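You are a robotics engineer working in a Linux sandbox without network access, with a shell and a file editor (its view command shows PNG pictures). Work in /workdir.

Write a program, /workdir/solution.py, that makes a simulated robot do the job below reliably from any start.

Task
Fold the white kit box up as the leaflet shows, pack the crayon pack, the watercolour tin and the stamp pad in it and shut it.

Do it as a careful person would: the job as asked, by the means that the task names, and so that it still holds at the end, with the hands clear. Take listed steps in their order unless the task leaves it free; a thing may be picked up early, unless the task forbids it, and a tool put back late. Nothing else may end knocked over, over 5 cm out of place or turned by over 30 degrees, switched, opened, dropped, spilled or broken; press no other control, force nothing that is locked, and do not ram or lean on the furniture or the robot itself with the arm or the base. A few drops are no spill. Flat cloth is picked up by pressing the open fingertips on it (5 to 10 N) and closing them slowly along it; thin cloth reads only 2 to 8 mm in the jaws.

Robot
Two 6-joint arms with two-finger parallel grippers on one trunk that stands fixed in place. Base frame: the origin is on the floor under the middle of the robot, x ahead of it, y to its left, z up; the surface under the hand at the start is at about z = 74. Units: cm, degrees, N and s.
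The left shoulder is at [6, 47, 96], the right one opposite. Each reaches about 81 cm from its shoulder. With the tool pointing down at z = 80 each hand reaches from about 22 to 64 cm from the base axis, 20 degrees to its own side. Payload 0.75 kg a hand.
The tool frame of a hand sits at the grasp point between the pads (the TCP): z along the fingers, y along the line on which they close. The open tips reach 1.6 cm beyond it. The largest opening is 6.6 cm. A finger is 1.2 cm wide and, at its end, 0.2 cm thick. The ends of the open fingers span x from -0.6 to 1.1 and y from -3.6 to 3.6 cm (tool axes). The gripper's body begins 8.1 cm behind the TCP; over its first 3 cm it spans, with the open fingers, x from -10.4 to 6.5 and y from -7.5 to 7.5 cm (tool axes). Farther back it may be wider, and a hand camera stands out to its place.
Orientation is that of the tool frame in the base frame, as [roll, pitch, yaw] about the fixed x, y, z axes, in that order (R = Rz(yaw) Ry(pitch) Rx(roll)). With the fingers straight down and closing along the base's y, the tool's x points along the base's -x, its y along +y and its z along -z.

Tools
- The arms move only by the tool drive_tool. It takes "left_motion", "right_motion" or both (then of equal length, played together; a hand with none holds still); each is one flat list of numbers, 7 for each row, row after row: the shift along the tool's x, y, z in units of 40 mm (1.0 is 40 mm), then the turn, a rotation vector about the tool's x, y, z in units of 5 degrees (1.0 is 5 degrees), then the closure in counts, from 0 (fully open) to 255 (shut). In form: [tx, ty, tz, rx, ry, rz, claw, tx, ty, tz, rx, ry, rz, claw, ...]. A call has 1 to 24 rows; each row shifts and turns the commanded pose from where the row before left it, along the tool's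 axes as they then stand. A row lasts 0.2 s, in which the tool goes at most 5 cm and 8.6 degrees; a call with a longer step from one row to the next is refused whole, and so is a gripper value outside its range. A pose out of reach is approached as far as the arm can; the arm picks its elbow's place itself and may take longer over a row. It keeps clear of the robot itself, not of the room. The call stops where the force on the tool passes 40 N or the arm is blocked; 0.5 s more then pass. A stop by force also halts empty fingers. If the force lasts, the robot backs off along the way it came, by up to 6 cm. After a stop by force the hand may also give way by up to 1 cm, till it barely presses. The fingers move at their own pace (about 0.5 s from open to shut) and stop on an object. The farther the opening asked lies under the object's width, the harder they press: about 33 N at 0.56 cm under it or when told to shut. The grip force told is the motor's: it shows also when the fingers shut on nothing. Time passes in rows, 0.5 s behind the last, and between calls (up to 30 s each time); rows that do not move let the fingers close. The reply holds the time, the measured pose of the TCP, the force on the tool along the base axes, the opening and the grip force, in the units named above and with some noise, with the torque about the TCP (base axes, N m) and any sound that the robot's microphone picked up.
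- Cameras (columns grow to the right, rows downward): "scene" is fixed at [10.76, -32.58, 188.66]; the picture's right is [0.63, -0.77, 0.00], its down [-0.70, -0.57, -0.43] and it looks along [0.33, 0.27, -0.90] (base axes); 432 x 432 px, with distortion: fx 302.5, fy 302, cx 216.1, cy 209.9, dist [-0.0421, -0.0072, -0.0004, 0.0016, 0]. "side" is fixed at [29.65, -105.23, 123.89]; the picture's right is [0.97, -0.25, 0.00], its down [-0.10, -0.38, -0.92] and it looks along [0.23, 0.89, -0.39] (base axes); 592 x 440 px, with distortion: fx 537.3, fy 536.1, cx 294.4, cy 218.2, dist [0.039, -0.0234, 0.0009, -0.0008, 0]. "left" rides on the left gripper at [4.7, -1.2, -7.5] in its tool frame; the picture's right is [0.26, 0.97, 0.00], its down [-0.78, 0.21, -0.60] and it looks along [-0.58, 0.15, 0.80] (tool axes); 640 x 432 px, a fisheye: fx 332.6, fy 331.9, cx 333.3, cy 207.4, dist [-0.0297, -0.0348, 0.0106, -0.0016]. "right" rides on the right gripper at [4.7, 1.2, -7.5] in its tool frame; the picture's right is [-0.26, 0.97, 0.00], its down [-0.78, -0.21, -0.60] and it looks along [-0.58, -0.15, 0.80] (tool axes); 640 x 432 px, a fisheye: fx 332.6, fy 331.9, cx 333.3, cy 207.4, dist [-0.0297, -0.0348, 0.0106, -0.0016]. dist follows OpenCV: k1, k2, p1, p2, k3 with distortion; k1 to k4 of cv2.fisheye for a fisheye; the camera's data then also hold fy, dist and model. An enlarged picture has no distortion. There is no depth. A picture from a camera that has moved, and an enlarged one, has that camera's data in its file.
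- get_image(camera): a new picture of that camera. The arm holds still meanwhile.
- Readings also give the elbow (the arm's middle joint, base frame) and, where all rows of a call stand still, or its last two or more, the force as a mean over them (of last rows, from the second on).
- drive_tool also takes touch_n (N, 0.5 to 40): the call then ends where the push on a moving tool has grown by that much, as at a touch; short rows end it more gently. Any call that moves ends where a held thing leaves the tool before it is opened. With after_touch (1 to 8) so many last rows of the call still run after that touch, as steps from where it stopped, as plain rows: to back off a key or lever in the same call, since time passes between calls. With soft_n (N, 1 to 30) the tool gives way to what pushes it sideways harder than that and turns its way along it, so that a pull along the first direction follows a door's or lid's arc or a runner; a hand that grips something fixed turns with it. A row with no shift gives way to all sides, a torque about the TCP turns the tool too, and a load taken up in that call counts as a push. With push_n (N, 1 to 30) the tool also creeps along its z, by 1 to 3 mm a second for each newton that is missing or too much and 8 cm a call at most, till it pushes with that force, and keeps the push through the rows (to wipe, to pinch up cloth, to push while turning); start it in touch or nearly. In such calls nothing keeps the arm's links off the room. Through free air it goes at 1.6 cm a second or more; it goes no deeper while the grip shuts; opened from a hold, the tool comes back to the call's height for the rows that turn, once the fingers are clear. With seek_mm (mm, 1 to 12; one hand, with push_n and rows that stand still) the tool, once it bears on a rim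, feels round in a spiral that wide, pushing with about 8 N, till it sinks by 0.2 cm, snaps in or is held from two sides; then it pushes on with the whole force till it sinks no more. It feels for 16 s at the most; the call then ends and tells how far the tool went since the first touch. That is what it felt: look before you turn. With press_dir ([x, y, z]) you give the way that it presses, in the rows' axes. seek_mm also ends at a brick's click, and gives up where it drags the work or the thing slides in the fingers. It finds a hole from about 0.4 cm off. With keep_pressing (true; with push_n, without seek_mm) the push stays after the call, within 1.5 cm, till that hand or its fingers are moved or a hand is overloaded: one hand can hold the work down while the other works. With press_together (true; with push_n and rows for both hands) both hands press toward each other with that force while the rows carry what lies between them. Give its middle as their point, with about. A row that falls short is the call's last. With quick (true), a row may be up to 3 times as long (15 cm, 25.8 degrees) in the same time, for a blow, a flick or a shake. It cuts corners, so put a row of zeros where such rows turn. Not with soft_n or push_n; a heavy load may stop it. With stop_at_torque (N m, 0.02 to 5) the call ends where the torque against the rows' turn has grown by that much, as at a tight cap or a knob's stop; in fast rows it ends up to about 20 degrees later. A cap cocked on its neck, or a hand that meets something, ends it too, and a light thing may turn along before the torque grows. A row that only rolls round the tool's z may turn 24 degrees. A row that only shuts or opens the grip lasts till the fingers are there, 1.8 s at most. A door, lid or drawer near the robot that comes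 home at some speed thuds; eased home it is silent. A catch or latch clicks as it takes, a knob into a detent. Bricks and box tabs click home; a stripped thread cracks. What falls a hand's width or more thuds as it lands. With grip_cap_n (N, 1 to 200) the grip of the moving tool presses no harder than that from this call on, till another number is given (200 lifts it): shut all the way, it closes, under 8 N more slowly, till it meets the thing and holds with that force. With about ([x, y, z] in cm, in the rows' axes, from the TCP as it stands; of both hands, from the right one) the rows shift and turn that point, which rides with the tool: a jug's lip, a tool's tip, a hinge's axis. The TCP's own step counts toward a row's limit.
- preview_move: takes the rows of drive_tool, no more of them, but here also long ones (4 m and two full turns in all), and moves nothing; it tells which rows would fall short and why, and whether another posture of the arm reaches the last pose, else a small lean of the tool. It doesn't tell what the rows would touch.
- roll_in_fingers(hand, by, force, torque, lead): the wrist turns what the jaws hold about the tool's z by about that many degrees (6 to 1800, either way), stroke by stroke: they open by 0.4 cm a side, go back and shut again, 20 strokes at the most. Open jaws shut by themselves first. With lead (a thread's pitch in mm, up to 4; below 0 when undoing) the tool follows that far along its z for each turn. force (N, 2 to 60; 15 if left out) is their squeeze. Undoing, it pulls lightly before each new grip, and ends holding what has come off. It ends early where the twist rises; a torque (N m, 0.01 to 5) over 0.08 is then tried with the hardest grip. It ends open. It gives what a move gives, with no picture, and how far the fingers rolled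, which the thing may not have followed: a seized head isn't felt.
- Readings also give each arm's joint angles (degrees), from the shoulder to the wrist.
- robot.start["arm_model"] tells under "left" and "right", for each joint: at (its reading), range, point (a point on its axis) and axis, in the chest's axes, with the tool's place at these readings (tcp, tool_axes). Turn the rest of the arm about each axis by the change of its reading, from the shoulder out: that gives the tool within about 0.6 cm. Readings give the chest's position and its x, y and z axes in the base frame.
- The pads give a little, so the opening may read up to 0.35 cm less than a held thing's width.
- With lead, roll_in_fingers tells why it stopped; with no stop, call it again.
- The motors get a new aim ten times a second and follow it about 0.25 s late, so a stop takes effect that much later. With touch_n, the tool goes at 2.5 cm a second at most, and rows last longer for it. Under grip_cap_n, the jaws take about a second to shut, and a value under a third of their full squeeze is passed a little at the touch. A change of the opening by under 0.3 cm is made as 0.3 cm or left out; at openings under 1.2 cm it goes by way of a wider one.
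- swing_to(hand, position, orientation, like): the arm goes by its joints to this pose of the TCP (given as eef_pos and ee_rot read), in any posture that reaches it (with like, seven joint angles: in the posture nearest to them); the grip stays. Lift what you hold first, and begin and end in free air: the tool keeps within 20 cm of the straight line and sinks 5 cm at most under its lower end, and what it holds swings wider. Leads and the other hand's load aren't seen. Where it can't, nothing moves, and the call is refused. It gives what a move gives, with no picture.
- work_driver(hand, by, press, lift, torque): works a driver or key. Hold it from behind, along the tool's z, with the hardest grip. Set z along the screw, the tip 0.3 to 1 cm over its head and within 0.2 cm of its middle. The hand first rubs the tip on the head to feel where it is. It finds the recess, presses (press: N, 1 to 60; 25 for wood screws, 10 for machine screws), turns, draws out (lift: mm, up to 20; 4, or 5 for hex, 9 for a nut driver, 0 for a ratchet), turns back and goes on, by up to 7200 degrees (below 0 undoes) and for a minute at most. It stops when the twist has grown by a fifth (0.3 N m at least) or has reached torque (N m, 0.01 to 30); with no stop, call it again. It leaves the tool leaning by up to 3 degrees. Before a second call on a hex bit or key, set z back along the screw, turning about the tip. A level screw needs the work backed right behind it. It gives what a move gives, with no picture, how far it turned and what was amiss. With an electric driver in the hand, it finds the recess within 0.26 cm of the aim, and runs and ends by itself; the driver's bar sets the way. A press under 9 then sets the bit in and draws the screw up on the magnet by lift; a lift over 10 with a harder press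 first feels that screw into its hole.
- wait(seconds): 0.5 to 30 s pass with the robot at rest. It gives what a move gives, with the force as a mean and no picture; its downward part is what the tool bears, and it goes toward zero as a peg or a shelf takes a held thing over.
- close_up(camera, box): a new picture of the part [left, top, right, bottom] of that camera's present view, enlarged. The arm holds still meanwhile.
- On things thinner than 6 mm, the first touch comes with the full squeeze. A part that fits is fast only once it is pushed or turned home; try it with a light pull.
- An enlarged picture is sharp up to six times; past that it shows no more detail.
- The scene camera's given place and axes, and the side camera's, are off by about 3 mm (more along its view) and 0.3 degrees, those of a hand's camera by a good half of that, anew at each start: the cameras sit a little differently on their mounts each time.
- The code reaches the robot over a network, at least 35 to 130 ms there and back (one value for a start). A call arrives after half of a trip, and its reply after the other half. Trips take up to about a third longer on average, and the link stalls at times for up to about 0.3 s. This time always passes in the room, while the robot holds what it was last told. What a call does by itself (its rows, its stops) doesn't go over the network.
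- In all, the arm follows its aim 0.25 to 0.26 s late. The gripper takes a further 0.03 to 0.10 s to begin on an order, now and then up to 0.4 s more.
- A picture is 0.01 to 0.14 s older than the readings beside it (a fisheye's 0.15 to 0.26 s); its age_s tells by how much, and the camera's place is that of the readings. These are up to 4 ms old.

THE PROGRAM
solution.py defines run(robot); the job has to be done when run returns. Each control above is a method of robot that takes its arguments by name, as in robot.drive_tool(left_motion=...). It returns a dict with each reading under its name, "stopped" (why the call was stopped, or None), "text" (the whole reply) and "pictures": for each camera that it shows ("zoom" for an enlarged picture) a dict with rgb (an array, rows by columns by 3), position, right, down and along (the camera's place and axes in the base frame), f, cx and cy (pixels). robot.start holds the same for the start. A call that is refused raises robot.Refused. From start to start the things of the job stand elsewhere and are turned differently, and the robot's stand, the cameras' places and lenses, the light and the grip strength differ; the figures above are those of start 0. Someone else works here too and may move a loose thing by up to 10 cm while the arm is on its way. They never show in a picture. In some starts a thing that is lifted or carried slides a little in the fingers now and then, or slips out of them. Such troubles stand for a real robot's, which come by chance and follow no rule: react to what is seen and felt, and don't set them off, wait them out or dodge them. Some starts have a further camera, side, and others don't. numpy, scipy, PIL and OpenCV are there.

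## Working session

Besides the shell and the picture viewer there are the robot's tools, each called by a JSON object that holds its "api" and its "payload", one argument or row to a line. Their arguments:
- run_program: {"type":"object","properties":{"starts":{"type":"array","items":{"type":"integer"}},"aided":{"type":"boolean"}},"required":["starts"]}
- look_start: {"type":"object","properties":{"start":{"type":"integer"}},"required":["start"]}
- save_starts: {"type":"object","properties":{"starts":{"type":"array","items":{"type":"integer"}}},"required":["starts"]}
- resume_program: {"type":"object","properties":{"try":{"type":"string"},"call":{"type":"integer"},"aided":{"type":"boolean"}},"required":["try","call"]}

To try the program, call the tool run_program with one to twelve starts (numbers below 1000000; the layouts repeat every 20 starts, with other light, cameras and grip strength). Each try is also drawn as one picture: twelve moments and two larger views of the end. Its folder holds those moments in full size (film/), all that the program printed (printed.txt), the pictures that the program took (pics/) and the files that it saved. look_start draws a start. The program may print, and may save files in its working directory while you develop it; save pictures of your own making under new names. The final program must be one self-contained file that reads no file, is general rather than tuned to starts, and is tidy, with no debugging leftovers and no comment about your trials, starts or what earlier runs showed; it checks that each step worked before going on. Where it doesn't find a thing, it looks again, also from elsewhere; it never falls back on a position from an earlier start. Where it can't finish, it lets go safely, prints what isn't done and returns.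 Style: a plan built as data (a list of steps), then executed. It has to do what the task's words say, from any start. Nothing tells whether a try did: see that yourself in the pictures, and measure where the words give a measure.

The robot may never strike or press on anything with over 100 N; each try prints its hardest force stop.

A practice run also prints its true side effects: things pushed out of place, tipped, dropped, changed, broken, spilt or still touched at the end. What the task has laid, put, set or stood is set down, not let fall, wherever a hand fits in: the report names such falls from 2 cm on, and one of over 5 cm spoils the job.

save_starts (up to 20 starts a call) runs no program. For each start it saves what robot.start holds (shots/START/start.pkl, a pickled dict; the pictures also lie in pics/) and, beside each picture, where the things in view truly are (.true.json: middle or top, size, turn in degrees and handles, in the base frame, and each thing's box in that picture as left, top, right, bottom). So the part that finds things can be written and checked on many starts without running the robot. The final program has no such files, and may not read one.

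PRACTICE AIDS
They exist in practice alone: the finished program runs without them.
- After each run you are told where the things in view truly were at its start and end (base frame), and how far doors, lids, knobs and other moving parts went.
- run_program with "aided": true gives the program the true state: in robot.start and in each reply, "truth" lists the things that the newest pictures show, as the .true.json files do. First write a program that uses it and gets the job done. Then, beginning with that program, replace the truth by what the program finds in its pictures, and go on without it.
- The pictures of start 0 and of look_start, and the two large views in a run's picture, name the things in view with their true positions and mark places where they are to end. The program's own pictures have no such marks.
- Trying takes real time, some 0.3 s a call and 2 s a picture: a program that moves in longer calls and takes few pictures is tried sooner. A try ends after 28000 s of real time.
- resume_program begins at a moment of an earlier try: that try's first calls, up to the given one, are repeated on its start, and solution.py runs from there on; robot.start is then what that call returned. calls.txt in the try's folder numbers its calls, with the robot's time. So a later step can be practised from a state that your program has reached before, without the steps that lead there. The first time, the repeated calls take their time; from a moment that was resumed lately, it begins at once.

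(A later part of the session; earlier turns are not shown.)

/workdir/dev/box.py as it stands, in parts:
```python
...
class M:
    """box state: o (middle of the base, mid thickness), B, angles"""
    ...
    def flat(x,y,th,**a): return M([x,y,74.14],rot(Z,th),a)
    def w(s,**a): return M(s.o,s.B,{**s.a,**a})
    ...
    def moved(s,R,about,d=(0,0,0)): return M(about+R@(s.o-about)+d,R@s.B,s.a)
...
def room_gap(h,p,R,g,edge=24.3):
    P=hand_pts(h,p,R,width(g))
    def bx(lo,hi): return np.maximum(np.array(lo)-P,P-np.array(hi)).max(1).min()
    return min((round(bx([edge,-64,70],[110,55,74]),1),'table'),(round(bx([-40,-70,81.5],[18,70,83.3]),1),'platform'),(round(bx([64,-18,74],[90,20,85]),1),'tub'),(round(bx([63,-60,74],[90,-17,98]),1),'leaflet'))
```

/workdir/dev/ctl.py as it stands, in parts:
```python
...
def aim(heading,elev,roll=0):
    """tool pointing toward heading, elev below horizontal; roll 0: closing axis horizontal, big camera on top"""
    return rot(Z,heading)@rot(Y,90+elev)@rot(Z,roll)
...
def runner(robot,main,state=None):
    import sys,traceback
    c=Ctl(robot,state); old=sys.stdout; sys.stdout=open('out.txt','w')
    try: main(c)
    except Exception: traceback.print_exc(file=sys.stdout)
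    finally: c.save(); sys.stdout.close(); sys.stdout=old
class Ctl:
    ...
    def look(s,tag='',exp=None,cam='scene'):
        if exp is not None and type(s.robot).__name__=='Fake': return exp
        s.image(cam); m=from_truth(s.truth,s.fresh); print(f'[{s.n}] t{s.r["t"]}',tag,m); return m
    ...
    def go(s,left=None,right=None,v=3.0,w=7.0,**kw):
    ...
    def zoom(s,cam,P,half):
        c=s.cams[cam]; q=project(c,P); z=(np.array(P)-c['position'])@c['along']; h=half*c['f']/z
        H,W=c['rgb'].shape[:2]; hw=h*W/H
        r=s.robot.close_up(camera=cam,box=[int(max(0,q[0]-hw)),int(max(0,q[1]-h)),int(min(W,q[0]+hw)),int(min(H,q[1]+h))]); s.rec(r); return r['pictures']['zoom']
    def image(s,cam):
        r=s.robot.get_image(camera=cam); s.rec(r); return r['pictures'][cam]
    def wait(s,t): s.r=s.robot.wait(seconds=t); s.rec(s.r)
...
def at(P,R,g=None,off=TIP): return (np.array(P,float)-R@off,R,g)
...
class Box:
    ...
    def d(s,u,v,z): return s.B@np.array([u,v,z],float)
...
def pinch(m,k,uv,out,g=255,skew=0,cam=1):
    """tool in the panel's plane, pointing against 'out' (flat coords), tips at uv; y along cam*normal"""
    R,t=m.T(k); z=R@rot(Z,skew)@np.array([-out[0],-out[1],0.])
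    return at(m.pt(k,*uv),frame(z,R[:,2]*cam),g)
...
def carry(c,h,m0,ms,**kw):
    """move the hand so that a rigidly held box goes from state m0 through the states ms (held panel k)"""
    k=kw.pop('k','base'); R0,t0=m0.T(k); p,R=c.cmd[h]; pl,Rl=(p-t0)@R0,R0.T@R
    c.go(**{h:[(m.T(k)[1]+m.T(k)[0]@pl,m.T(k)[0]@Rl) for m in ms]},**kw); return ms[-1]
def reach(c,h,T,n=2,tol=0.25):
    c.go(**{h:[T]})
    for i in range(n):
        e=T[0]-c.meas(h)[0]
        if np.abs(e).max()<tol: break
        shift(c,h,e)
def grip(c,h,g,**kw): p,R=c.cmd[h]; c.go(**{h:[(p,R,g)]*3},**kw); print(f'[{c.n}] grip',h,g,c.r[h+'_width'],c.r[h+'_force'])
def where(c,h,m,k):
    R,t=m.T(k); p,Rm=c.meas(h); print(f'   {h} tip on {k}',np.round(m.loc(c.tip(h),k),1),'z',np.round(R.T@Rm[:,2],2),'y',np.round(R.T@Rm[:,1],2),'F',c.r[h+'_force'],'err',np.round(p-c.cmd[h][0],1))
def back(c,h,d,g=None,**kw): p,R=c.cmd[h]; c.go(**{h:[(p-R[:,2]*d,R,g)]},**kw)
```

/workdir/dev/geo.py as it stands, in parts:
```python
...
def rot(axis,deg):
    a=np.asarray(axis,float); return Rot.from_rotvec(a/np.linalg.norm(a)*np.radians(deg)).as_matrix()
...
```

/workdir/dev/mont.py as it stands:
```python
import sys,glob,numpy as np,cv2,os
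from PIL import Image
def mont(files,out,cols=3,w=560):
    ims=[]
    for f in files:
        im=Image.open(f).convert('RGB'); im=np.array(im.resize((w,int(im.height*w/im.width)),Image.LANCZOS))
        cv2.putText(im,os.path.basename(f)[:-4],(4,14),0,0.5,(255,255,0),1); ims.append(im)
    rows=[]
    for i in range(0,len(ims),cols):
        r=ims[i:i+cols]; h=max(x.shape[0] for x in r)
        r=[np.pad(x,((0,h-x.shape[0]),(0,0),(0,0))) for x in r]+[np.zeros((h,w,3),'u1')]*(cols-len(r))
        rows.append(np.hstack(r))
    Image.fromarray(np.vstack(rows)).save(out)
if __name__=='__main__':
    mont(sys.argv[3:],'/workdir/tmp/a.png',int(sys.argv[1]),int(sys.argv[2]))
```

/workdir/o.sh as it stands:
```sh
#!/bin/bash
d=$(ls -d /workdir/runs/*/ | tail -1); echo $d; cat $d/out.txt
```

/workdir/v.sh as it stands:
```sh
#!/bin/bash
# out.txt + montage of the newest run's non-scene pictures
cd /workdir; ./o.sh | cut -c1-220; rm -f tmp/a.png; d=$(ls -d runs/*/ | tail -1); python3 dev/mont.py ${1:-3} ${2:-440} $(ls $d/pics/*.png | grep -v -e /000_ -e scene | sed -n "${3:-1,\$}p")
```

{"api": "resume_program", "payload": {
  "try": "runs/035_start4",
  "call": 45,
  "aided": true
}}

```text
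start 4: the program ran to its end; ended at 60 s after 12 calls; force stops 0; side effects: none; picture: runs/036_start4/film.png
truly, at the start (base frame, cm): white kit box middle [39.1, -1.5, 74.1], turned -159.0 degrees; crayon pack middle [36.7, 34.2, 75.4], turned -100.0 degrees; white kit box inside top [39.1, -1.6, 74.3], turned -159.0 degrees; watercolour tin middle [45.7, 32.1, 75.4], turned -105.0 degrees; stamp pad middle [54.6, 29.9, 75.5], turned -99.0 degrees; white kit box right front ear middle [24.0, 4.3, 74.1], turned to -0.0 degrees (shut 90.0, open 0.0); white kit box right side middle [27.8, -5.8, 74.1], turned to 0.0 degrees (shut 90.0, open 0.0); white kit box front wall middle [35.2, 8.6, 74.1], turned to -0.0 degrees (shut 90.0, open 0.0); white kit box wall top middle [34.2, 11.4, 74.1], turned to -0.0 degrees (shut 90.0, open 0.0); white kit box inner wall middle [33.1, 14.2, 74.1], turned to -0.0 degrees (shut 90.0, open 0.0); white kit box right back ear middle [31.6, -15.8, 74.1], turned to 0.0 degrees (shut 90.0, open 0.0); white kit box back wall middle [42.9, -11.6, 74.1], turned to -0.0 degrees (shut 90.0, open 0.0); white kit box left front ear middle [46.5, 12.9, 74.1], turned to -0.0 degrees (shut 90.0, open 0.0); white kit box left side middle [50.3, 2.8, 74.1], turned to 0.0 degrees (shut 90.0, open 0.0); goods board middle [45.7, 32.1, 74.3], turned -103.0 degrees; white kit box left back ear middle [54.2, -7.2, 74.1], turned to 0.0 degrees (shut 90.0, open 0.0)
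truly, at the end (base frame, cm): white kit box middle [42.4, -13.8, 74.2], turned -170.0 degrees; crayon pack middle [36.7, 34.2, 75.4], turned -100.0 degrees; white kit box inside top [42.4, -14.0, 74.3], turned -170.0 degrees; watercolour tin middle [45.7, 32.1, 75.4], turned -105.0 degrees; stamp pad middle [54.6, 29.9, 75.5], turned -99.0 degrees; white kit box right side middle [31.3, -15.8, 76.0], turned to 44.9 degrees (shut 90.0, open 0.0); white kit box right front ear middle [29.4, -5.2, 76.0], turned to -0.5 degrees (shut 90.0, open 0.0); white kit box right back ear middle [33.1, -26.3, 76.1], turned to 1.2 degrees (shut 90.0, open 0.0); white kit box front wall middle [40.6, -3.2, 74.2], turned to 0.6 degrees (shut 90.0, open 0.0); white kit box back wall middle [44.2, -24.5, 74.2], turned to -0.0 degrees (shut 90.0, open 0.0); white kit box wall top middle [40.1, -0.2, 74.2], turned to 1.0 degrees (shut 90.0, open 0.0); white kit box inner wall middle [39.6, 2.7, 74.3], turned to 1.1 degrees (shut 90.0, open 0.0); white kit box right lid wing middle [35.2, -36.9, 74.2], turned to 0.0 degrees (shut 90.0, open 0.0); white kit box left side middle [54.3, -11.8, 74.2], turned to 1.1 degrees (shut 90.0, open 0.0); white kit box lid middle [46.0, -34.7, 74.1], turned to 0.0 degrees (shut 90.0, open 0.0); goods board middle [45.7, 32.1, 74.3], turned -103.0 degrees
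truly, parts that move: white kit box right front ear turns from 90 (shut) to 0 (open) degrees: -0 at the start, -0.5 to -0 on the way, -0.5 at the end; white kit box right side turns from 90 (shut) to 0 (open) degrees: 0 at the start, -1.8 to 90.2 on the way, 44.9 at the end; white kit box front wall turns from 90 (shut) to 0 (open) degrees: -0 at the start, -0 to 12.1 on the way, 0.6 at the end; white kit box wall top turns from 90 (shut) to 0 (open) degrees: -0 at the start, -0 to 10 on the way, 1 at the end; white kit box inner wall turns from 90 (shut) to 0 (open) degrees: -0 at the start, -0 to 11 on the way, 1.1 at the end; white kit box right back ear turns from 90 (shut) to 0 (open) degrees: 0 at the start, 0 to 2.3 on the way, 1.2 at the end; white kit box back wall turns from 90 (shut) to 0 (open) degrees: -0 at the start, -1.5 to 4.9 on the way, -0 at the end; white kit box left front ear turns from 90 (shut) to 0 (open) degrees: -0 at the start, -0 to 1.8 on the way, 1.1 at the end
```

```bash
cd /workdir && ./v.sh 4 330
```

```text
/workdir/runs/036_start4/
[46] t48.0  o [42.8 -2.3 84.6] th 18.6 up [-30.   9.] N=-2 top=1 inner=1 Nb=1
[48] t51.7 75 o [ 41.9 -12.9  74.5] th 10.2 up [-0. -2.] N=73 front=2 top=1 inner=1 Nb=1 back=-2 Ff=2 F=1
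   right tip on N [-11.2   1.3  -0.2] z [ 1.    0.06 -0.05] y [-0.06  0.09 -0.99] F [-3.3, -5.0, 3.5] err [-0.   0.2  0.9]
[50] t53.8 90 o [ 41.7 -13.9  74.3] th 10.9 up [-0. -1.] N=90 top=1 inner=1 Nb=1 back=-1 Ff=1 F=1
   right tip on N [-11.2   1.6  -0.1] z [ 1.    0.07 -0.04] y [-0.05  0.09 -0.99] F [-3.7, -3.8, 3.7] err [-0.1  0.6  0.8]
[53] grip right 0 6.56 [1.6, 1.1, 1.8]
[54] t57.2 open o [ 42.4 -13.8  74.2] th 9.8 up [ 0. -0.] N=45 top=1 inner=1 Nb=1 Ff=1 F=1
[56] t58.5 rest o [ 42.4 -13.8  74.2] th 9.8 up [ 0. -0.] N=45 top=1 inner=1 Nb=1 Ff=1 F=1
  CLOSE room 57 right (np.float64(-0.8), 'platform')
  TXT right hand out of reach, approached as far as the arm can: row 5 (row 5: the arm would meet the robot's body; short by 0.4 cm and 4.0 degrees)
Traceback (most recent call last):
  File "/workdir/dev/ctl.py", line 15, in runner
    try: main(c)
         ~~~~^^^
  File "solution.py", line 15, in main
    reach(c,'right',pinch(m,'N',(-16,0),(-1,0),0,0,-1),n=1)
    ~~~~~^^^^^^^^^^^^^^^^^^^^^^^^^^^^^^^^^^^^^^^^^^^^^^^^^^
  File "/workdir/dev/ctl.py", line 205, in reach
    c.go(**{h:[T]})
    ~~~~^^^^^^^^^^^
  File "/workdir/dev/ctl.py", line 99, in go
    if 'out of reach' in r['text']: raise RuntimeError('reach')
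                                    ^^^^^^^^^^^^^^^^^^^^^^^^^^^
RuntimeError: reach
```

View /workdir/tmp/a.png

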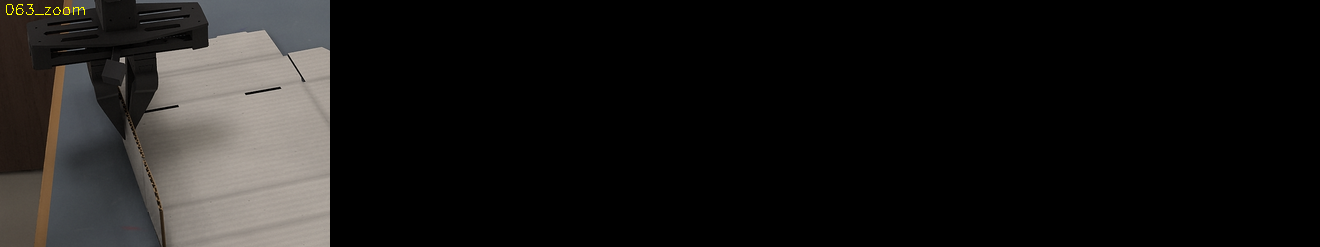

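```bash
cd /workdir && cat > solution.py <<'E'
import sys; sys.path.insert(0,'/workdir/dev')
from ctl import *
def run(robot): runner(robot,main,('/workdir/runs/036_start4',50))
def main(c):
    m=c.look('',M.flat(41.7,-13.9,10.9,N=90))
    for a in(112,125,138):
        G=M.flat(42-(a-90)/12,-14,10); G.o[2]+=0.2
        m=carry(c,'right',m,[G.w(N=x) for x in np.linspace(m.a['N'],a,4)[1:]],k='N',v=1.5,w=4)
        m=c.look(str(a),m); where(c,'right',m,'N'); c.zoom('side',m(-6,0,3),11)
        if a==125: c.wait(10)
        m=carry(c,'right',m,[M.flat(43,-14,10,N=a-35)],k='N',v=1.5,w=4)
        grip(c,'right',0); m=c.look('open',m.w(N=a/2)); 
        reach(c,'right',pinch(m,'N',(-11,0),(-1,0),0,0,-1),n=1); grip(c,'right',255); m=c.look('held',m)
E
python3 dev/dry.py runs/036_start4 50
```

```text
dry ok
```

{"api": "resume_program", "payload": {
  "try": "runs/036_start4",
  "call": 50,
  "aided": true
}}

```text
start 4: the program ran to its end; ended at 102 s after 32 calls; force stops 0; side effects: kit box right side is still touched; picture: runs/037_start4/film.png
truly, at the start (base frame, cm): white kit box middle [39.1, -1.5, 74.1], turned -159.0 degrees; crayon pack middle [36.7, 34.2, 75.4], turned -100.0 degrees; white kit box inside top [39.1, -1.6, 74.3], turned -159.0 degrees; watercolour tin middle [45.7, 32.1, 75.4], turned -105.0 degrees; stamp pad middle [54.6, 29.9, 75.5], turned -99.0 degrees; white kit box right front ear middle [24.0, 4.3, 74.1], turned to -0.0 degrees (shut 90.0, open 0.0); white kit box right side middle [27.8, -5.8, 74.1], turned to 0.0 degrees (shut 90.0, open 0.0); white kit box front wall middle [35.2, 8.6, 74.1], turned to -0.0 degrees (shut 90.0, open 0.0); white kit box wall top middle [34.2, 11.4, 74.1], turned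 to -0.0 degrees (shut 90.0, open 0.0); white kit box inner wall middle [33.1, 14.2, 74.1], turned to -0.0 degrees (shut 90.0, open 0.0); white kit box right back ear middle [31.6, -15.8, 74.1], turned to 0.0 degrees (shut 90.0, open 0.0); white kit box back wall middle [42.9, -11.6, 74.1], turned to -0.0 degrees (shut 90.0, open 0.0); white kit box left front ear middle [46.5, 12.9, 74.1], turned to -0.0 degrees (shut 90.0, open 0.0); white kit box left side middle [50.3, 2.8, 74.1], turned to 0.0 degrees (shut 90.0, open 0.0); goods board middle [45.7, 32.1, 74.3], turned -103.0 degrees; white kit box left back ear middle [54.2, -7.2, 74.1], turned to 0.0 degrees (shut 90.0, open 0.0)
truly, at the end (base frame, cm): white kit box middle [42.7, -13.0, 74.2], turned -166.0 degrees; crayon pack middle [36.7, 34.2, 75.4], turned -100.0 degrees; white kit box inside top [42.7, -13.1, 74.4], turned -166.0 degrees; watercolour tin middle [45.7, 32.1, 75.4], turned -105.0 degrees; stamp pad middle [54.6, 29.9, 75.5], turned -99.0 degrees; white kit box right side middle [32.9, -15.4, 76.8], turned to 75.8 degrees (shut 90.0, open 0.0); white kit box right front ear middle [30.3, -5.0, 76.7], turned to -1.2 degrees (shut 90.0, open 0.0); white kit box right back ear middle [35.5, -25.8, 76.9], turned to -1.0 degrees (shut 90.0, open 0.0); white kit box front wall middle [40.0, -2.5, 74.2], turned to 0.7 degrees (shut 90.0, open 0.0); white kit box back wall middle [45.3, -23.5, 74.3], turned to -0.8 degrees (shut 90.0, open 0.0); white kit box wall top middle [39.3, 0.4, 74.2], turned to 0.9 degrees (shut 90.0, open 0.0); white kit box inner wall middle [38.6, 3.3, 74.3], turned to 1.0 degrees (shut 90.0, open 0.0); white kit box right lid wing middle [37.3, -36.5, 74.2], turned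 to 0.0 degrees (shut 90.0, open 0.0); white kit box left side middle [54.4, -10.0, 74.3], turned to 0.9 degrees (shut 90.0, open 0.0); white kit box lid middle [47.8, -33.5, 74.2], turned to -0.0 degrees (shut 90.0, open 0.0); white kit box left front ear middle [51.8, 0.4, 74.2], turned to 1.1 degrees (shut 90.0, open 0.0)
truly, parts that move: white kit box right front ear turns from 90 (shut) to 0 (open) degrees: -0 at the start, -2.1 to -0 on the way, -1.2 at the end; white kit box right side turns from 90 (shut) to 0 (open) degrees: 0 at the start, -1.5 to 135.4 on the way, 75.8 at the end; white kit box front wall turns from 90 (shut) to 0 (open) degrees: -0 at the start, -0 to 1.9 on the way, 0.7 at the end; white kit box wall top turns from 90 (shut) to 0 (open) degrees: -0 at the start, -0 to 1 on the way, 0.9 at the end; white kit box inner wall turns from 90 (shut) to 0 (open) degrees: -0 at the start, -0 to 1.1 on the way, 1 at the end; white kit box right back ear turns from 90 (shut) to 0 (open) degrees: 0 at the start, -1 to 1.2 on the way, -1 at the end; white kit box back wall turns from 90 (shut) to 0 (open) degrees: -0 at the start, -1.9 to -0 on the way, -0.8 at the end; white kit box left front ear turns from 90 (shut) to 0 (open) degrees: -0 at the start, -0 to 1.8 on the way, 1.1 at the end
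```

```bash
cd /workdir && ./v.sh 3 400
```

```text
/workdir/runs/037_start4/
[51] t53.9  o [ 41.7 -13.9  74.3] th 10.9 up [-0. -1.] N=90 top=1 inner=1 Nb=1 back=-1 Ff=1 F=1 Fb=1
[53] t56.0 112 o [ 40.  -14.7  74.3] th 9.6 up [-0. -1.] N=112 front=1 top=1 inner=1 Nb=1 back=-2 Ff=1 F=1 Fb=1
   right tip on N [-11.4   1.9  -0.2] z [ 1.    0.09 -0.04] y [-0.04  0.07 -1.  ] F [-5.0, -5.2, 3.2] err [0.1 0.4 0.9]
[56] grip right 0 6.56 [0.1, -0.1, 0.2]
[57] t60.5 open o [ 43.1 -13.3  74.2] th 10.0 up [ 0. -0.] N=57 top=1 inner=1 Nb=1 Ff=1 Fb=1
[60] grip right 255 0.19 [-1.3, -1.4, 4.3]
[61] t64.6 held o [ 43.6 -12.6  74.4] th 13.5 up [-0. -2.] N=55 front=2 inner=1 Nb=1 back=-2 Ff=2 Fb=1
[63] t69.0 125 o [ 38.2 -15.3  74.6] th 11.8 up [-1. -1.] N=123 front=1 inner=1 Nb=1 back=-2 Ff=1
   right tip on N [-11.7   1.4  -0.3] z [ 1.    0.04 -0.04] y [-0.04  0.06 -1.  ] F [-5.7, -5.9, 2.9] err [-0.   0.4  0.7]
[67] grip right 0 6.59 [1.8, 2.5, 0.8]
[68] t84.1 open o [ 42.9 -13.6  74.2] th 9.8 up [ 0. -0.] N=73 inner=1 Nb=1 Ff=1
[71] grip right 255 0.19 [1.1, 1.4, -0.5]
[72] t88.0 held o [ 42.8 -12.7  74.3] th 15.0 up [-0. -1.] N=72 inner=1 Nb=1 back=-1 Ff=1
[74] t92.4 138 o [ 38.7 -14.1  74.6] th 10.6 up [-0. -2.] Nf=-2 N=135 front=2 inner=1 back=-2 Ff=1 F=1
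   right tip on N [-11.2   0.6  -0.3] z [ 1.    0.02 -0.04] y [-0.04  0.05 -1.  ] F [-8.6, -6.5, 2.4] err [0.  0.3 0.6]
[77] grip right 0 6.59 [-2.2, -1.2, -0.6]
[78] t96.8 open o [ 42.7 -13.9  74.2] th 8.9 up [0. 0.] Nf=-1 N=76 inner=1 Nb=-1 Ff=1
[81] grip right 255 0.19 [4.6, 4.7, -0.1]
[82] t101.4 held o [ 42.7 -13.   74.2] th 14.1 up [ 0. -0.] Nf=-1 N=76 inner=1 Nb=-1 Ff=1
```

View /workdir/tmp/a.png

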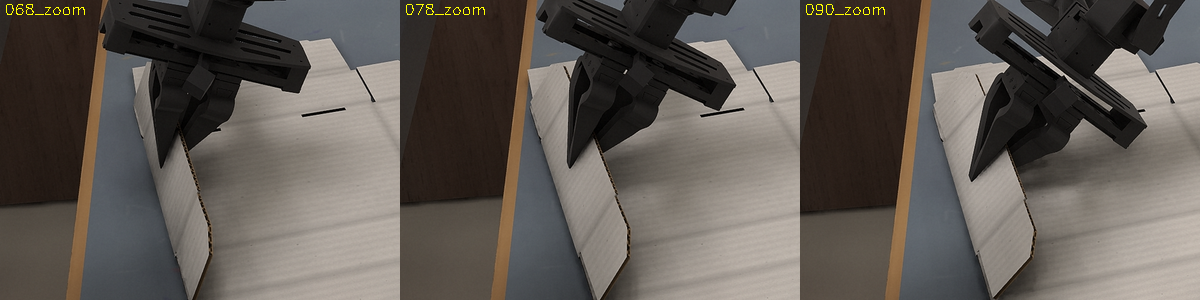

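```bash
cd /workdir
cat > solution.py <<'E'
import sys; sys.path.insert(0,'/workdir/dev')
from ctl import *
def run(robot): runner(robot,main,('/workdir/runs/036_start4',50))
def main(c):
    m=c.look('',M.flat(41.7,-13.9,10.9,N=90))
    for a,t in((132,10),(132,10),(132,20),(132,30),(132,60)):
        G=M.flat(42-(a-90)/12,-14,10); G.o[2]+=0.2
        m=carry(c,'right',m,[G.w(N=x) for x in np.linspace(m.a['N'],a,4)[1:]],k='N',v=2,w=7)
        while t>0: c.wait(min(t,30)); t-=30
        m=c.look(str(a),m)
        m=carry(c,'right',m,[M.flat(43,-14,10,N=a-40)],k='N',v=2,w=7)
        grip(c,'right',0); m=c.look('open',m.w(N=a/2)); 
        reach(c,'right',pinch(m,'N',(-11,0),(-1,0),0,0,-1),n=1); grip(c,'right',255); m=c.look('held',m)
    grip(c,'right',0); m=c.look('open',m); c.wait(30); c.wait(30); c.look('later',m)
E
python3 dev/dry.py runs/036_start4 50
```

```text
dry ok
```

{"api": "resume_program", "payload": {
  "try": "runs/036_start4",
  "call": 50,
  "aided": true
}}

```text
start 4: the program ran to its end; ended at 303 s after 57 calls; force stops 0; side effects: none; picture: runs/038_start4/film.png
truly, at the start (base frame, cm): white kit box middle [39.1, -1.5, 74.1], turned -159.0 degrees; crayon pack middle [36.7, 34.2, 75.4], turned -100.0 degrees; white kit box inside top [39.1, -1.6, 74.3], turned -159.0 degrees; watercolour tin middle [45.7, 32.1, 75.4], turned -105.0 degrees; stamp pad middle [54.6, 29.9, 75.5], turned -99.0 degrees; white kit box right front ear middle [24.0, 4.3, 74.1], turned to -0.0 degrees (shut 90.0, open 0.0); white kit box right side middle [27.8, -5.8, 74.1], turned to 0.0 degrees (shut 90.0, open 0.0); white kit box front wall middle [35.2, 8.6, 74.1], turned to -0.0 degrees (shut 90.0, open 0.0); white kit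 box wall top middle [34.2, 11.4, 74.1], turned to -0.0 degrees (shut 90.0, open 0.0); white kit box inner wall middle [33.1, 14.2, 74.1], turned to -0.0 degrees (shut 90.0, open 0.0); white kit box right back ear middle [31.6, -15.8, 74.1], turned to 0.0 degrees (shut 90.0, open 0.0); white kit box back wall middle [42.9, -11.6, 74.1], turned to -0.0 degrees (shut 90.0, open 0.0); white kit box left front ear middle [46.5, 12.9, 74.1], turned to -0.0 degrees (shut 90.0, open 0.0); white kit box left side middle [50.3, 2.8, 74.1], turned to 0.0 degrees (shut 90.0, open 0.0); goods board middle [45.7, 32.1, 74.3], turned -103.0 degrees; white kit box left back ear middle [54.2, -7.2, 74.1], turned to 0.0 degrees (shut 90.0, open 0.0)
truly, at the end (base frame, cm): white kit box middle [42.7, -12.9, 74.2], turned -165.0 degrees; crayon pack middle [36.7, 34.2, 75.4], turned -100.0 degrees; white kit box inside top [42.7, -13.1, 74.3], turned -165.0 degrees; watercolour tin middle [45.7, 32.1, 75.4], turned -105.0 degrees; stamp pad middle [54.6, 29.9, 75.5], turned -99.0 degrees; white kit box right side middle [33.1, -15.5, 76.8], turned to 78.5 degrees (shut 90.0, open 0.0); white kit box right front ear middle [30.2, -5.2, 76.7], turned to -1.3 degrees (shut 90.0, open 0.0); white kit box right back ear middle [35.9, -25.9, 76.7], turned to -0.5 degrees (shut 90.0, open 0.0); white kit box front wall middle [39.8, -2.5, 74.2], turned to 0.8 degrees (shut 90.0, open 0.0); white kit box back wall middle [45.5, -23.4, 74.2], turned to -0.0 degrees (shut 90.0, open 0.0); white kit box wall top middle [39.0, 0.4, 74.2], turned to 0.9 degrees (shut 90.0, open 0.0); white kit box inner wall middle [38.3, 3.3, 74.4], turned to 1.0 degrees (shut 90.0, open 0.0); white kit box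 left side middle [54.3, -9.7, 74.2], turned to 0.9 degrees (shut 90.0, open 0.0); white kit box right lid wing middle [37.7, -36.5, 74.2], turned to 0.0 degrees (shut 90.0, open 0.0); white kit box lid middle [48.2, -33.3, 74.1], turned to 0.0 degrees (shut 90.0, open 0.0); white kit box left front ear middle [51.5, 0.6, 74.3], turned to 1.2 degrees (shut 90.0, open 0.0)
truly, parts that move: white kit box right front ear turns from 90 (shut) to 0 (open) degrees: -0 at the start, -1.7 to -0 on the way, -1.3 at the end; white kit box right side turns from 90 (shut) to 0 (open) degrees: 0 at the start, 0 to 133.4 on the way, 78.5 at the end; white kit box front wall turns from 90 (shut) to 0 (open) degrees: -0 at the start, -0 to 1.5 on the way, 0.8 at the end; white kit box wall top turns from 90 (shut) to 0 (open) degrees: -0 at the start, -0 to 1 on the way, 0.9 at the end; white kit box inner wall turns from 90 (shut) to 0 (open) degrees: -0 at the start, -0 to 1.1 on the way, 1 at the end; white kit box right back ear turns from 90 (shut) to 0 (open) degrees: 0 at the start, -0.5 to 1.2 on the way, -0.5 at the end; white kit box back wall turns from 90 (shut) to 0 (open) degrees: -0 at the start, -1.6 to -0 on the way, -0 at the end; white kit box left front ear turns from 90 (shut) to 0 (open) degrees: -0 at the start, -0 to 1.4 on the way, 1.2 at the end
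```

```bash
cd /workdir && ./o.sh | grep -v grip | cut -c1-90
```

```text
/workdir/runs/038_start4/
[51] t53.9  o [ 41.7 -13.9  74.3] th 10.9 up [-0. -1.] N=90 top=1 inner=1 Nb=1 back=-1 Ff=
[54] t66.8 132 o [ 38.1 -14.9  74.3] th 9.0 up [-0. -1.] Nf=-2 N=133 front=1 top=1 inner=1
[57] t70.4 open o [ 42.9 -13.5  74.2] th 10.0 up [ 0. -0.] Nf=-1 N=79 top=1 inner=1 Ff=1 F
[61] t74.3 held o [ 42.7 -12.5  74.2] th 15.4 up [-0. -0.] Nf=-1 N=79 top=1 inner=1 Ff=1 F
[64] t87.6 132 o [ 39.4 -14.   74.6] th 9.9 up [-1. -2.] Nf=-2 N=129 front=1 top=1 inner=1
[67] t91.3 open o [ 42.7 -13.6  74.2] th 10.1 up [ 0. -0.] Nf=-1 N=79 inner=1 Ff=1 F=1 Fb=
[71] t95.5 held o [ 42.5 -12.6  74.2] th 15.7 up [-0. -0.] Nf=-1 N=79 inner=1 Ff=1 F=1 Fb=
[74] t118.7 132 o [ 39.4 -14.1  74.5] th 9.9 up [-1. -2.] Nf=-2 N=129 front=2 inner=1 back
[77] t122.5 open o [ 42.8 -13.6  74.2] th 9.9 up [ 0. -0.] Nf=-1 N=79 inner=1 Ff=1
[81] t126.6 held o [ 42.7 -12.7  74.2] th 15.5 up [-0. -0.] Nf=-1 N=79 inner=1 Ff=1
[84] t159.9 132 o [ 39.3 -14.2  74.5] th 9.7 up [-1. -2.] Nf=-2 N=129 front=1 inner=1 back
[87] t163.6 open o [ 42.8 -13.7  74.2] th 9.7 up [ 0. -0.] Nf=-1 N=79 inner=1 Ff=1
[91] t167.5 held o [ 42.7 -12.8  74.2] th 15.0 up [-0. -0.] Nf=-1 N=79 inner=1 Ff=1
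[95] t231.4 132 o [ 39.2 -14.2  74.4] th 9.6 up [-0. -1.] Nf=-2 N=130 front=1 inner=1 back
[98] t235.2 open o [ 42.7 -13.8  74.2] th 10.0 up [ 0. -0.] Nf=-1 N=79 inner=1 Ff=1
[102] t239.1 held o [ 42.7 -12.9  74.2] th 15.2 up [-0. -0.] Nf=-1 N=78 inner=1 Ff=1
[104] t240.9 open o [ 42.7 -12.9  74.2] th 15.3 up [ 0. -0.] Nf=-1 N=78 inner=1 Ff=1
[107] t302.4 later o [ 42.7 -12.9  74.2] th 15.3 up [ 0. -0.] Nf=-1 N=78 inner=1 Ff=1
```

```bash
cd /workdir
cat > solution.py <<'E'
import sys; sys.path.insert(0,'/workdir/dev')
from ctl import *
def run(robot): runner(robot,main,('/workdir/runs/036_start4',50))
def main(c):
    m=c.look('',M.flat(41.7,-13.9,10.9,N=90))
    G=M.flat(38,-14,10); G.o[2]+=0.3
    m=carry(c,'right',m,[G.w(N=x) for x in (105,120,130,141)],k='N',v=2,w=7)
    c.wait(4); m=c.look('over',m); where(c,'right',m,'N')
    G=M.flat(38,-2,20,N=80)
    def up(psi,d): return G.moved(rot(G.d(0,1,0),-psi),G(-9.4,0),d)
    m=carry(c,'right',m,[M.flat(38,-14,10,N=100),up(3,[0,-10,2]),up(25,[3,0,7]),up(55,[5,5,9])],k='N',v=2,w=6)
    m=c.look('tilted',m); where(c,'right',m,'N')
    reach(c,'left',pinch(m,'F',(17.5,5.5),(1,0),0,25,-1)); where(c,'left',m,'F'); c.image('left')
    reach(c,'left',pinch(m,'F',(11,2.5),(1,0),0,25,-1)); where(c,'left',m,'F'); c.image('left')
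    grip(c,'left',255); m=c.look('',m); c.zoom('side',m(0,0,0),18)
    grip(c,'right',0); c.go(right=[(c.cmd['right'][0]+[-5,-2,4],c.cmd['right'][1]),at([26,-14,96],aim(20,45,-90))]); m=c.look('released',m); where(c,'left',m,'F')
    m=carry(c,'left',m,[up(45,[3,3,3]).w(F=15),up(30,[1,1,0.5]).w(F=40),up(15,[0,0,0.3]).w(F=62),up(0,[0,0,0.3]).w(F=85)],k='F',v=2,w=6)
    m=c.look('85',m); where(c,'left',m,'F')
    G.o[2]+=0.3
    m=carry(c,'left',m,[G.w(F=x) for x in (105,120,130,138)],k='F',v=2,w=7)
    c.wait(4); m=c.look('over',m); where(c,'left',m,'F'); c.zoom('side',m(4,0,3),12)
    m=carry(c,'left',m,[M.flat(38,-2,15,F=x) for x in (120,100,82)],k='F',v=2,w=7)
    grip(c,'left',100); back(c,'left',7); m=c.look('rest',m); c.zoom('side',m(0,0,3),16)
E
python3 dev/dry.py runs/036_start4 50
```

```text
  CLOSE room 53 right (np.float64(0.1), 'platform')
  CLOSE room 60 right (np.float64(0.1), 'platform')
  CLOSE room 61 right (np.float64(0.4), 'platform')
```

```bash
cd /workdir && sed -i 's/up(55,\[5,5,9\])/up(55,[5,5,11])/; s/\[-5,-2,4\]/[-4,-1.5,3]/' solution.py && python3 dev/dry.py runs/036_start4 50
```

```text
  File "/workdir/solution.py", line 13, in main
    if q1 is None or (q1<LO).any() or (q1>HI).any() or np.abs(q1-q).max()>45: raise RuntimeError(f'path {h} {np.round(p1,1)} {np.round(q)} -> {q1}')
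RuntimeError: path left [ 47.5  10.9 108.5] [ 26.  35.  44.  42.  98. -21.] -> None
```

{"api": "resume_program", "payload": {
  "try": "runs/036_start4",
  "call": 50,
  "aided": true
}}

```text
start 4: the program ran to its end; ended at 67 s after 6 calls; force stops 0; side effects: kit box right side is still touched; picture: runs/039_start4/film.png
truly, at the start (base frame, cm): white kit box middle [39.1, -1.5, 74.1], turned -159.0 degrees; crayon pack middle [36.7, 34.2, 75.4], turned -100.0 degrees; white kit box inside top [39.1, -1.6, 74.3], turned -159.0 degrees; watercolour tin middle [45.7, 32.1, 75.4], turned -105.0 degrees; stamp pad middle [54.6, 29.9, 75.5], turned -99.0 degrees; white kit box right front ear middle [24.0, 4.3, 74.1], turned to -0.0 degrees (shut 90.0, open 0.0); white kit box right side middle [27.8, -5.8, 74.1], turned to 0.0 degrees (shut 90.0, open 0.0); white kit box front wall middle [35.2, 8.6, 74.1], turned to -0.0 degrees (shut 90.0, open 0.0); white kit box wall top middle [34.2, 11.4, 74.1], turned to -0.0 degrees (shut 90.0, open 0.0); white kit box inner wall middle [33.1, 14.2, 74.1], turned to -0.0 degrees (shut 90.0, open 0.0); white kit box right back ear middle [31.6, -15.8, 74.1], turned to 0.0 degrees (shut 90.0, open 0.0); white kit box back wall middle [42.9, -11.6, 74.1], turned to -0.0 degrees (shut 90.0, open 0.0); white kit box left front ear middle [46.5, 12.9, 74.1], turned to -0.0 degrees (shut 90.0, open 0.0); white kit box left side middle [50.3, 2.8, 74.1], turned to 0.0 degrees (shut 90.0, open 0.0); goods board middle [45.7, 32.1, 74.3], turned -103.0 degrees; white kit box left back ear middle [54.2, -7.2, 74.1], turned to 0.0 degrees (shut 90.0, open 0.0)
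truly, at the end (base frame, cm): white kit box middle [42.3, 4.6, 87.9], turned -157.0 degrees; crayon pack middle [36.7, 34.2, 75.4], turned -100.0 degrees; white kit box inside top [42.3, 4.4, 88.0], turned -157.0 degrees; watercolour tin middle [45.7, 32.1, 75.4], turned -105.0 degrees; stamp pad middle [54.6, 29.9, 75.5], turned -99.0 degrees; white kit box right side middle [31.7, 0.0, 87.1], turned to 40.5 degrees (shut 90.0, open 0.0); white kit box right front ear middle [27.4, 9.9, 87.4], turned to -1.2 degrees (shut 90.0, open 0.0); white kit box right back ear middle [36.0, -9.9, 86.7], turned to -1.0 degrees (shut 90.0, open 0.0); white kit box inner wall middle [35.6, 19.9, 88.5], turned to 1.1 degrees (shut 90.0, open 0.0); white kit box front wall middle [38.0, 14.5, 88.2], turned to 0.4 degrees (shut 90.0, open 0.0); white kit box wall top middle [36.8, 17.2, 88.3], turned to 0.9 degrees (shut 90.0, open 0.0); white kit box back wall middle [46.6, -5.4, 87.5], turned to -1.6 degrees (shut 90.0, open 0.0); white kit box left front ear middle [48.9, 19.0, 90.9], turned to 1.0 degrees (shut 90.0, open 0.0); white kit box right lid wing middle [41.0, -19.3, 84.5], turned to 0.0 degrees (shut 90.0, open 0.0); white kit box left side middle [53.1, 9.2, 90.5], turned to 0.9 degrees (shut 90.0, open 0.0); white kit box lid middle [50.7, -14.8, 86.9], turned to -0.5 degrees (shut 90.0, open 0.0)
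truly, parts that move: white kit box right front ear turns from 90 (shut) to 0 (open) degrees: -0 at the start, -7.8 to -0 on the way, -1.2 at the end; white kit box right side turns from 90 (shut) to 0 (open) degrees: 0 at the start, 0 to 140 on the way, 40.5 at the end; white kit box front wall turns from 90 (shut) to 0 (open) degrees: -0 at the start, -0 to 1.4 on the way, 0.4 at the end; white kit box wall top turns from 90 (shut) to 0 (open) degrees: -0 at the start, -0 to 1 on the way, 0.9 at the end; white kit box inner wall turns from 90 (shut) to 0 (open) degrees: -0 at the start, -0 to 1.1 on the way, 1.1 at the end; white kit box right back ear turns from 90 (shut) to 0 (open) degrees: 0 at the start, -8 to 1.2 on the way, -1 at the end; white kit box back wall turns from 90 (shut) to 0 (open) degrees: -0 at the start, -2 to -0 on the way, -1.6 at the end; white kit box left front ear turns from 90 (shut) to 0 (open) degrees: -0 at the start, -0 to 1.4 on the way, 1 at the end
```

```bash
cd /workdir && ./v.sh 3 400
```

```text
/workdir/runs/039_start4/
[51] t53.9  o [ 41.7 -13.9  74.3] th 10.9 up [-0. -1.] N=90 top=1 inner=1 Nb=1 back=-1 Ff=1 F=1
[54] t61.5 over o [ 37.7 -14.8  74.3] th 9.1 up [-0. -1.] Nf=-8 N=140 front=1 top=1 inner=1 Nb=-8 back=-2 Ff=1 F=1 Fb=1
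   right tip on N [-11.4   1.9  -0.4] z [ 1.    0.06 -0.07] y [-0.07  0.04 -1.  ] F [-5.2, -5.3, 5.2] err [0.2 0.4 0.7]
[56] t66.9 tilted o [42.3  4.6 87.9] th 22.9 up [12.  2.] Nf=-1 N=40 inner=1 Nb=-1 back=-2 Ff=1 Fb=1
   right tip on N [-10.9   0.3  -0.3] z [ 1.   -0.01 -0.03] y [-0.03  0.09 -1.  ] F [-1.0, -7.6, 2.2] err [-0.1 -0.2  0.6]
Traceback (most recent call last):
  File "/workdir/dev/ctl.py", line 15, in runner
    try: main(c)
         ~~~~^^^
  File "solution.py", line 13, in main
    reach(c,'left',pinch(m,'F',(17.5,5.5),(1,0),0,25,-1)); where(c,'left',m,'F'); c.image('left')
    ~~~~~^^^^^^^^^^^^^^^^^^^^^^^^^^^^^^^^^^^^^^^^^^^^^^^^
  File "/workdir/dev/ctl.py", line 205, in reach
    c.go(**{h:[T]})
    ~~~~^^^^^^^^^^^
  File "/workdir/dev/ctl.py", line 72, in go
    if q1 is None or (q1<LO).any() or (q1>HI).any() or np.abs(q1-q).max()>45: raise RuntimeError(f'path {h} {np.round(p1,1)} {np.round(q)} -> {q1}')
                                                                              ^^^^^^^^^^^^^^^^^^^^^^^^^^^^^^^^^^^^^^^^^^^^^^^^^^^^^^^^^^^^^^^^^^^^^^
RuntimeError: path left [55.3 18.1 92.8] [ 12.  61.  39.  67. 105. -16.] -> NoneTraceback (most recent call last):
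  File "/workdir/dev/mont.py", line 15, in <module>
    mont(sys.argv[3:],'/workdir/tmp/a.png',int(sys.argv[1]),int(sys.argv[2]))
    ~~~~^^^^^^^^^^^^^^^^^^^^^^^^^^^^^^^^^^^^^^^^^^^^^^^^^^^^^^^^^^^^^^^^^^^^^
  File "/workdir/dev/mont.py", line 13, in mont
    Image.fromarray(np.vstack(rows)).save(out)
                    ~~~~~~~~~^^^^^^
    return _nx.concatenate(arrs, 0, dtype=dtype, casting=casting)
           ~~~~~~~~~~~~~~~^^^^^^^^^^^^^^^^^^^^^^^^^^^^^^^^^^^^^^^
ValueError: need at least one array to concatenate
```

View /workdir/tmp/a.png

```text
The path /workdir/tmp/a.png does not exist. Please provide a valid path.
```

```bash
cd /workdir && cat > solution.py <<'E'
import sys; sys.path.insert(0,'/workdir/dev')
from ctl import *
def run(robot): runner(robot,main,('/workdir/runs/039_start4',56))
def main(c):
    m=c.look('',M([42.3,4.6,87.9],rot(Z,23)@rot(Y,-12),{'N':40}))
    c.wait(5); m=c.look('hang',m)
    def pose(el,z,x=31,y=0): return at([x,y,z],aim(22,el,-90),255)
    for el in(10,45,70,90):
        c.go(right=[pose(el,95 if el<60 else 97)],v=2,w=5); c.wait(1); m=c.look(f'el {el}',m)
    c.go(right=[pose(90,85,31,-6),pose(85,76.2,31,-8)],v=2,w=5); m=c.look('down',m)
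    grip(c,'right',0); m=c.look('rest',m)
E
python3 dev/dry.py runs/039_start4 56
```

```text
dry ok
```

{"api": "resume_program", "payload": {
  "try": "runs/039_start4",
  "call": 56,
  "aided": true
}}

```text
start 4: the program ran to its end; ended at 92 s after 19 calls; force stops 0; side effects: none; picture: runs/040_start4/film.png
truly, at the start (base frame, cm): white kit box middle [39.1, -1.5, 74.1], turned -159.0 degrees; crayon pack middle [36.7, 34.2, 75.4], turned -100.0 degrees; white kit box inside top [39.1, -1.6, 74.3], turned -159.0 degrees; watercolour tin middle [45.7, 32.1, 75.4], turned -105.0 degrees; stamp pad middle [54.6, 29.9, 75.5], turned -99.0 degrees; white kit box right front ear middle [24.0, 4.3, 74.1], turned to -0.0 degrees (shut 90.0, open 0.0); white kit box right side middle [27.8, -5.8, 74.1], turned to 0.0 degrees (shut 90.0, open 0.0); white kit box front wall middle [35.2, 8.6, 74.1], turned to -0.0 degrees (shut 90.0, open 0.0); white kit box wall top middle [34.2, 11.4, 74.1], turned to -0.0 degrees (shut 90.0, open 0.0); white kit box inner wall middle [33.1, 14.2, 74.1], turned to -0.0 degrees (shut 90.0, open 0.0); white kit box right back ear middle [31.6, -15.8, 74.1], turned to 0.0 degrees (shut 90.0, open 0.0); white kit box back wall middle [42.9, -11.6, 74.1], turned to -0.0 degrees (shut 90.0, open 0.0); white kit box left front ear middle [46.5, 12.9, 74.1], turned to -0.0 degrees (shut 90.0, open 0.0); white kit box left side middle [50.3, 2.8, 74.1], turned to 0.0 degrees (shut 90.0, open 0.0); goods board middle [45.7, 32.1, 74.3], turned -103.0 degrees; white kit box left back ear middle [54.2, -7.2, 74.1], turned to 0.0 degrees (shut 90.0, open 0.0)
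truly, at the end (base frame, cm): white kit box middle [40.6, -4.6, 74.2], turned -154.0 degrees; crayon pack middle [36.7, 34.2, 75.4], turned -100.0 degrees; white kit box inside top [40.7, -4.7, 74.3], turned -154.0 degrees; watercolour tin middle [45.7, 32.1, 75.4], turned -105.0 degrees; stamp pad middle [54.6, 29.9, 75.5], turned -99.0 degrees; white kit box right side middle [31.4, -9.2, 76.7], turned to 71.1 degrees (shut 90.0, open 0.0); white kit box right front ear middle [26.6, 0.5, 76.6], turned to -1.2 degrees (shut 90.0, open 0.0); white kit box right back ear middle [36.1, -18.8, 76.6], turned to -1.0 degrees (shut 90.0, open 0.0); white kit box front wall middle [35.8, 5.1, 74.2], turned to 0.6 degrees (shut 90.0, open 0.0); white kit box wall top middle [34.4, 7.8, 74.2], turned to 0.8 degrees (shut 90.0, open 0.0); white kit box back wall middle [45.4, -14.3, 74.1], turned to -0.0 degrees (shut 90.0, open 0.0); white kit box inner wall middle [33.1, 10.4, 74.3], turned to 0.9 degrees (shut 90.0, open 0.0); white kit box left side middle [51.4, 0.8, 74.2], turned to 0.9 degrees (shut 90.0, open 0.0); white kit box right lid wing middle [40.3, -28.7, 74.2], turned to 0.0 degrees (shut 90.0, open 0.0); white kit box left front ear middle [46.6, 10.4, 74.3], turned to 1.1 degrees (shut 90.0, open 0.0); white kit box lid middle [50.0, -23.5, 74.1], turned to 0.0 degrees (shut 90.0, open 0.0)
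truly, parts that move: white kit box right front ear turns from 90 (shut) to 0 (open) degrees: -0 at the start, -7.8 to -0 on the way, -1.2 at the end; white kit box right side turns from 90 (shut) to 0 (open) degrees: 0 at the start, 0 to 140 on the way, 71.1 at the end; white kit box front wall turns from 90 (shut) to 0 (open) degrees: -0 at the start, -0 to 1.4 on the way, 0.6 at the end; white kit box wall top turns from 90 (shut) to 0 (open) degrees: -0 at the start, -0 to 1 on the way, 0.8 at the end; white kit box inner wall turns from 90 (shut) to 0 (open) degrees: -0 at the start, -0 to 1.1 on the way, 0.9 at the end; white kit box right back ear turns from 90 (shut) to 0 (open) degrees: 0 at the start, -8 to 1.2 on the way, -1 at the end; white kit box back wall turns from 90 (shut) to 0 (open) degrees: -0 at the start, -2 to -0 on the way, -0 at the end; white kit box left front ear turns from 90 (shut) to 0 (open) degrees: -0 at the start, -0 to 1.7 on the way, 1.1 at the end
```

```bash
cd /workdir && ./o.sh | cut -c1-150
```

```text
/workdir/runs/040_start4/
[57] t67.0  o [42.3  4.6 87.9] th 23.0 up [12.  2.] Nf=-1 N=40 inner=1 Nb=-1 back=-2 Ff=1 Fb=1
[59] t72.9 hang o [42.4  4.7 87.6] th 23.0 up [11.  2.] Nf=-1 N=38 inner=1 Nb=-1 back=-2 Ff=1 Fb=1
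[62] t76.3 el 10 o [40.   4.2 98.7] th 26.1 up [27. -4.] Nf=-1 N=37 inner=1 Nb=-1 back=-2 Ff=1 Fb=1
[65] t80.2 el 45 o [41.1  3.2 91.6] th 23.4 up [-10.  -6.] Nf=-1 N=34 inner=1 Nb=-1 back=-2 Ff=1 Fb=1
[68] t83.7 el 70 o [39.6  1.7 90.9] th 21.7 up [-34.  -4.] Nf=-1 N=34 inner=1 Nb=-1 back=-2 Ff=1 Fb=1
[71] t87.1 el 90 o [37.2  0.2 88.1] th 19.3 up [-54.  -4.] Nf=-1 N=34 inner=1 Nb=-1 back=-2 Ff=1 Fb=1
[73] t90.3 down o [40.7 -4.5 75.1] th 27.0 up [-2. -3.] Nf=-1 N=81 inner=1 Nb=-1 back=-2 Ff=2 F=1 Fb=1
[74] grip right 0 6.56 [-0.2, 1.4, 2.4]
[75] t92.1 rest o [40.6 -4.6 74.1] th 26.4 up [0. 0.] Nf=-1 N=71 Nb=-1 Ff=1 Fb=1
```

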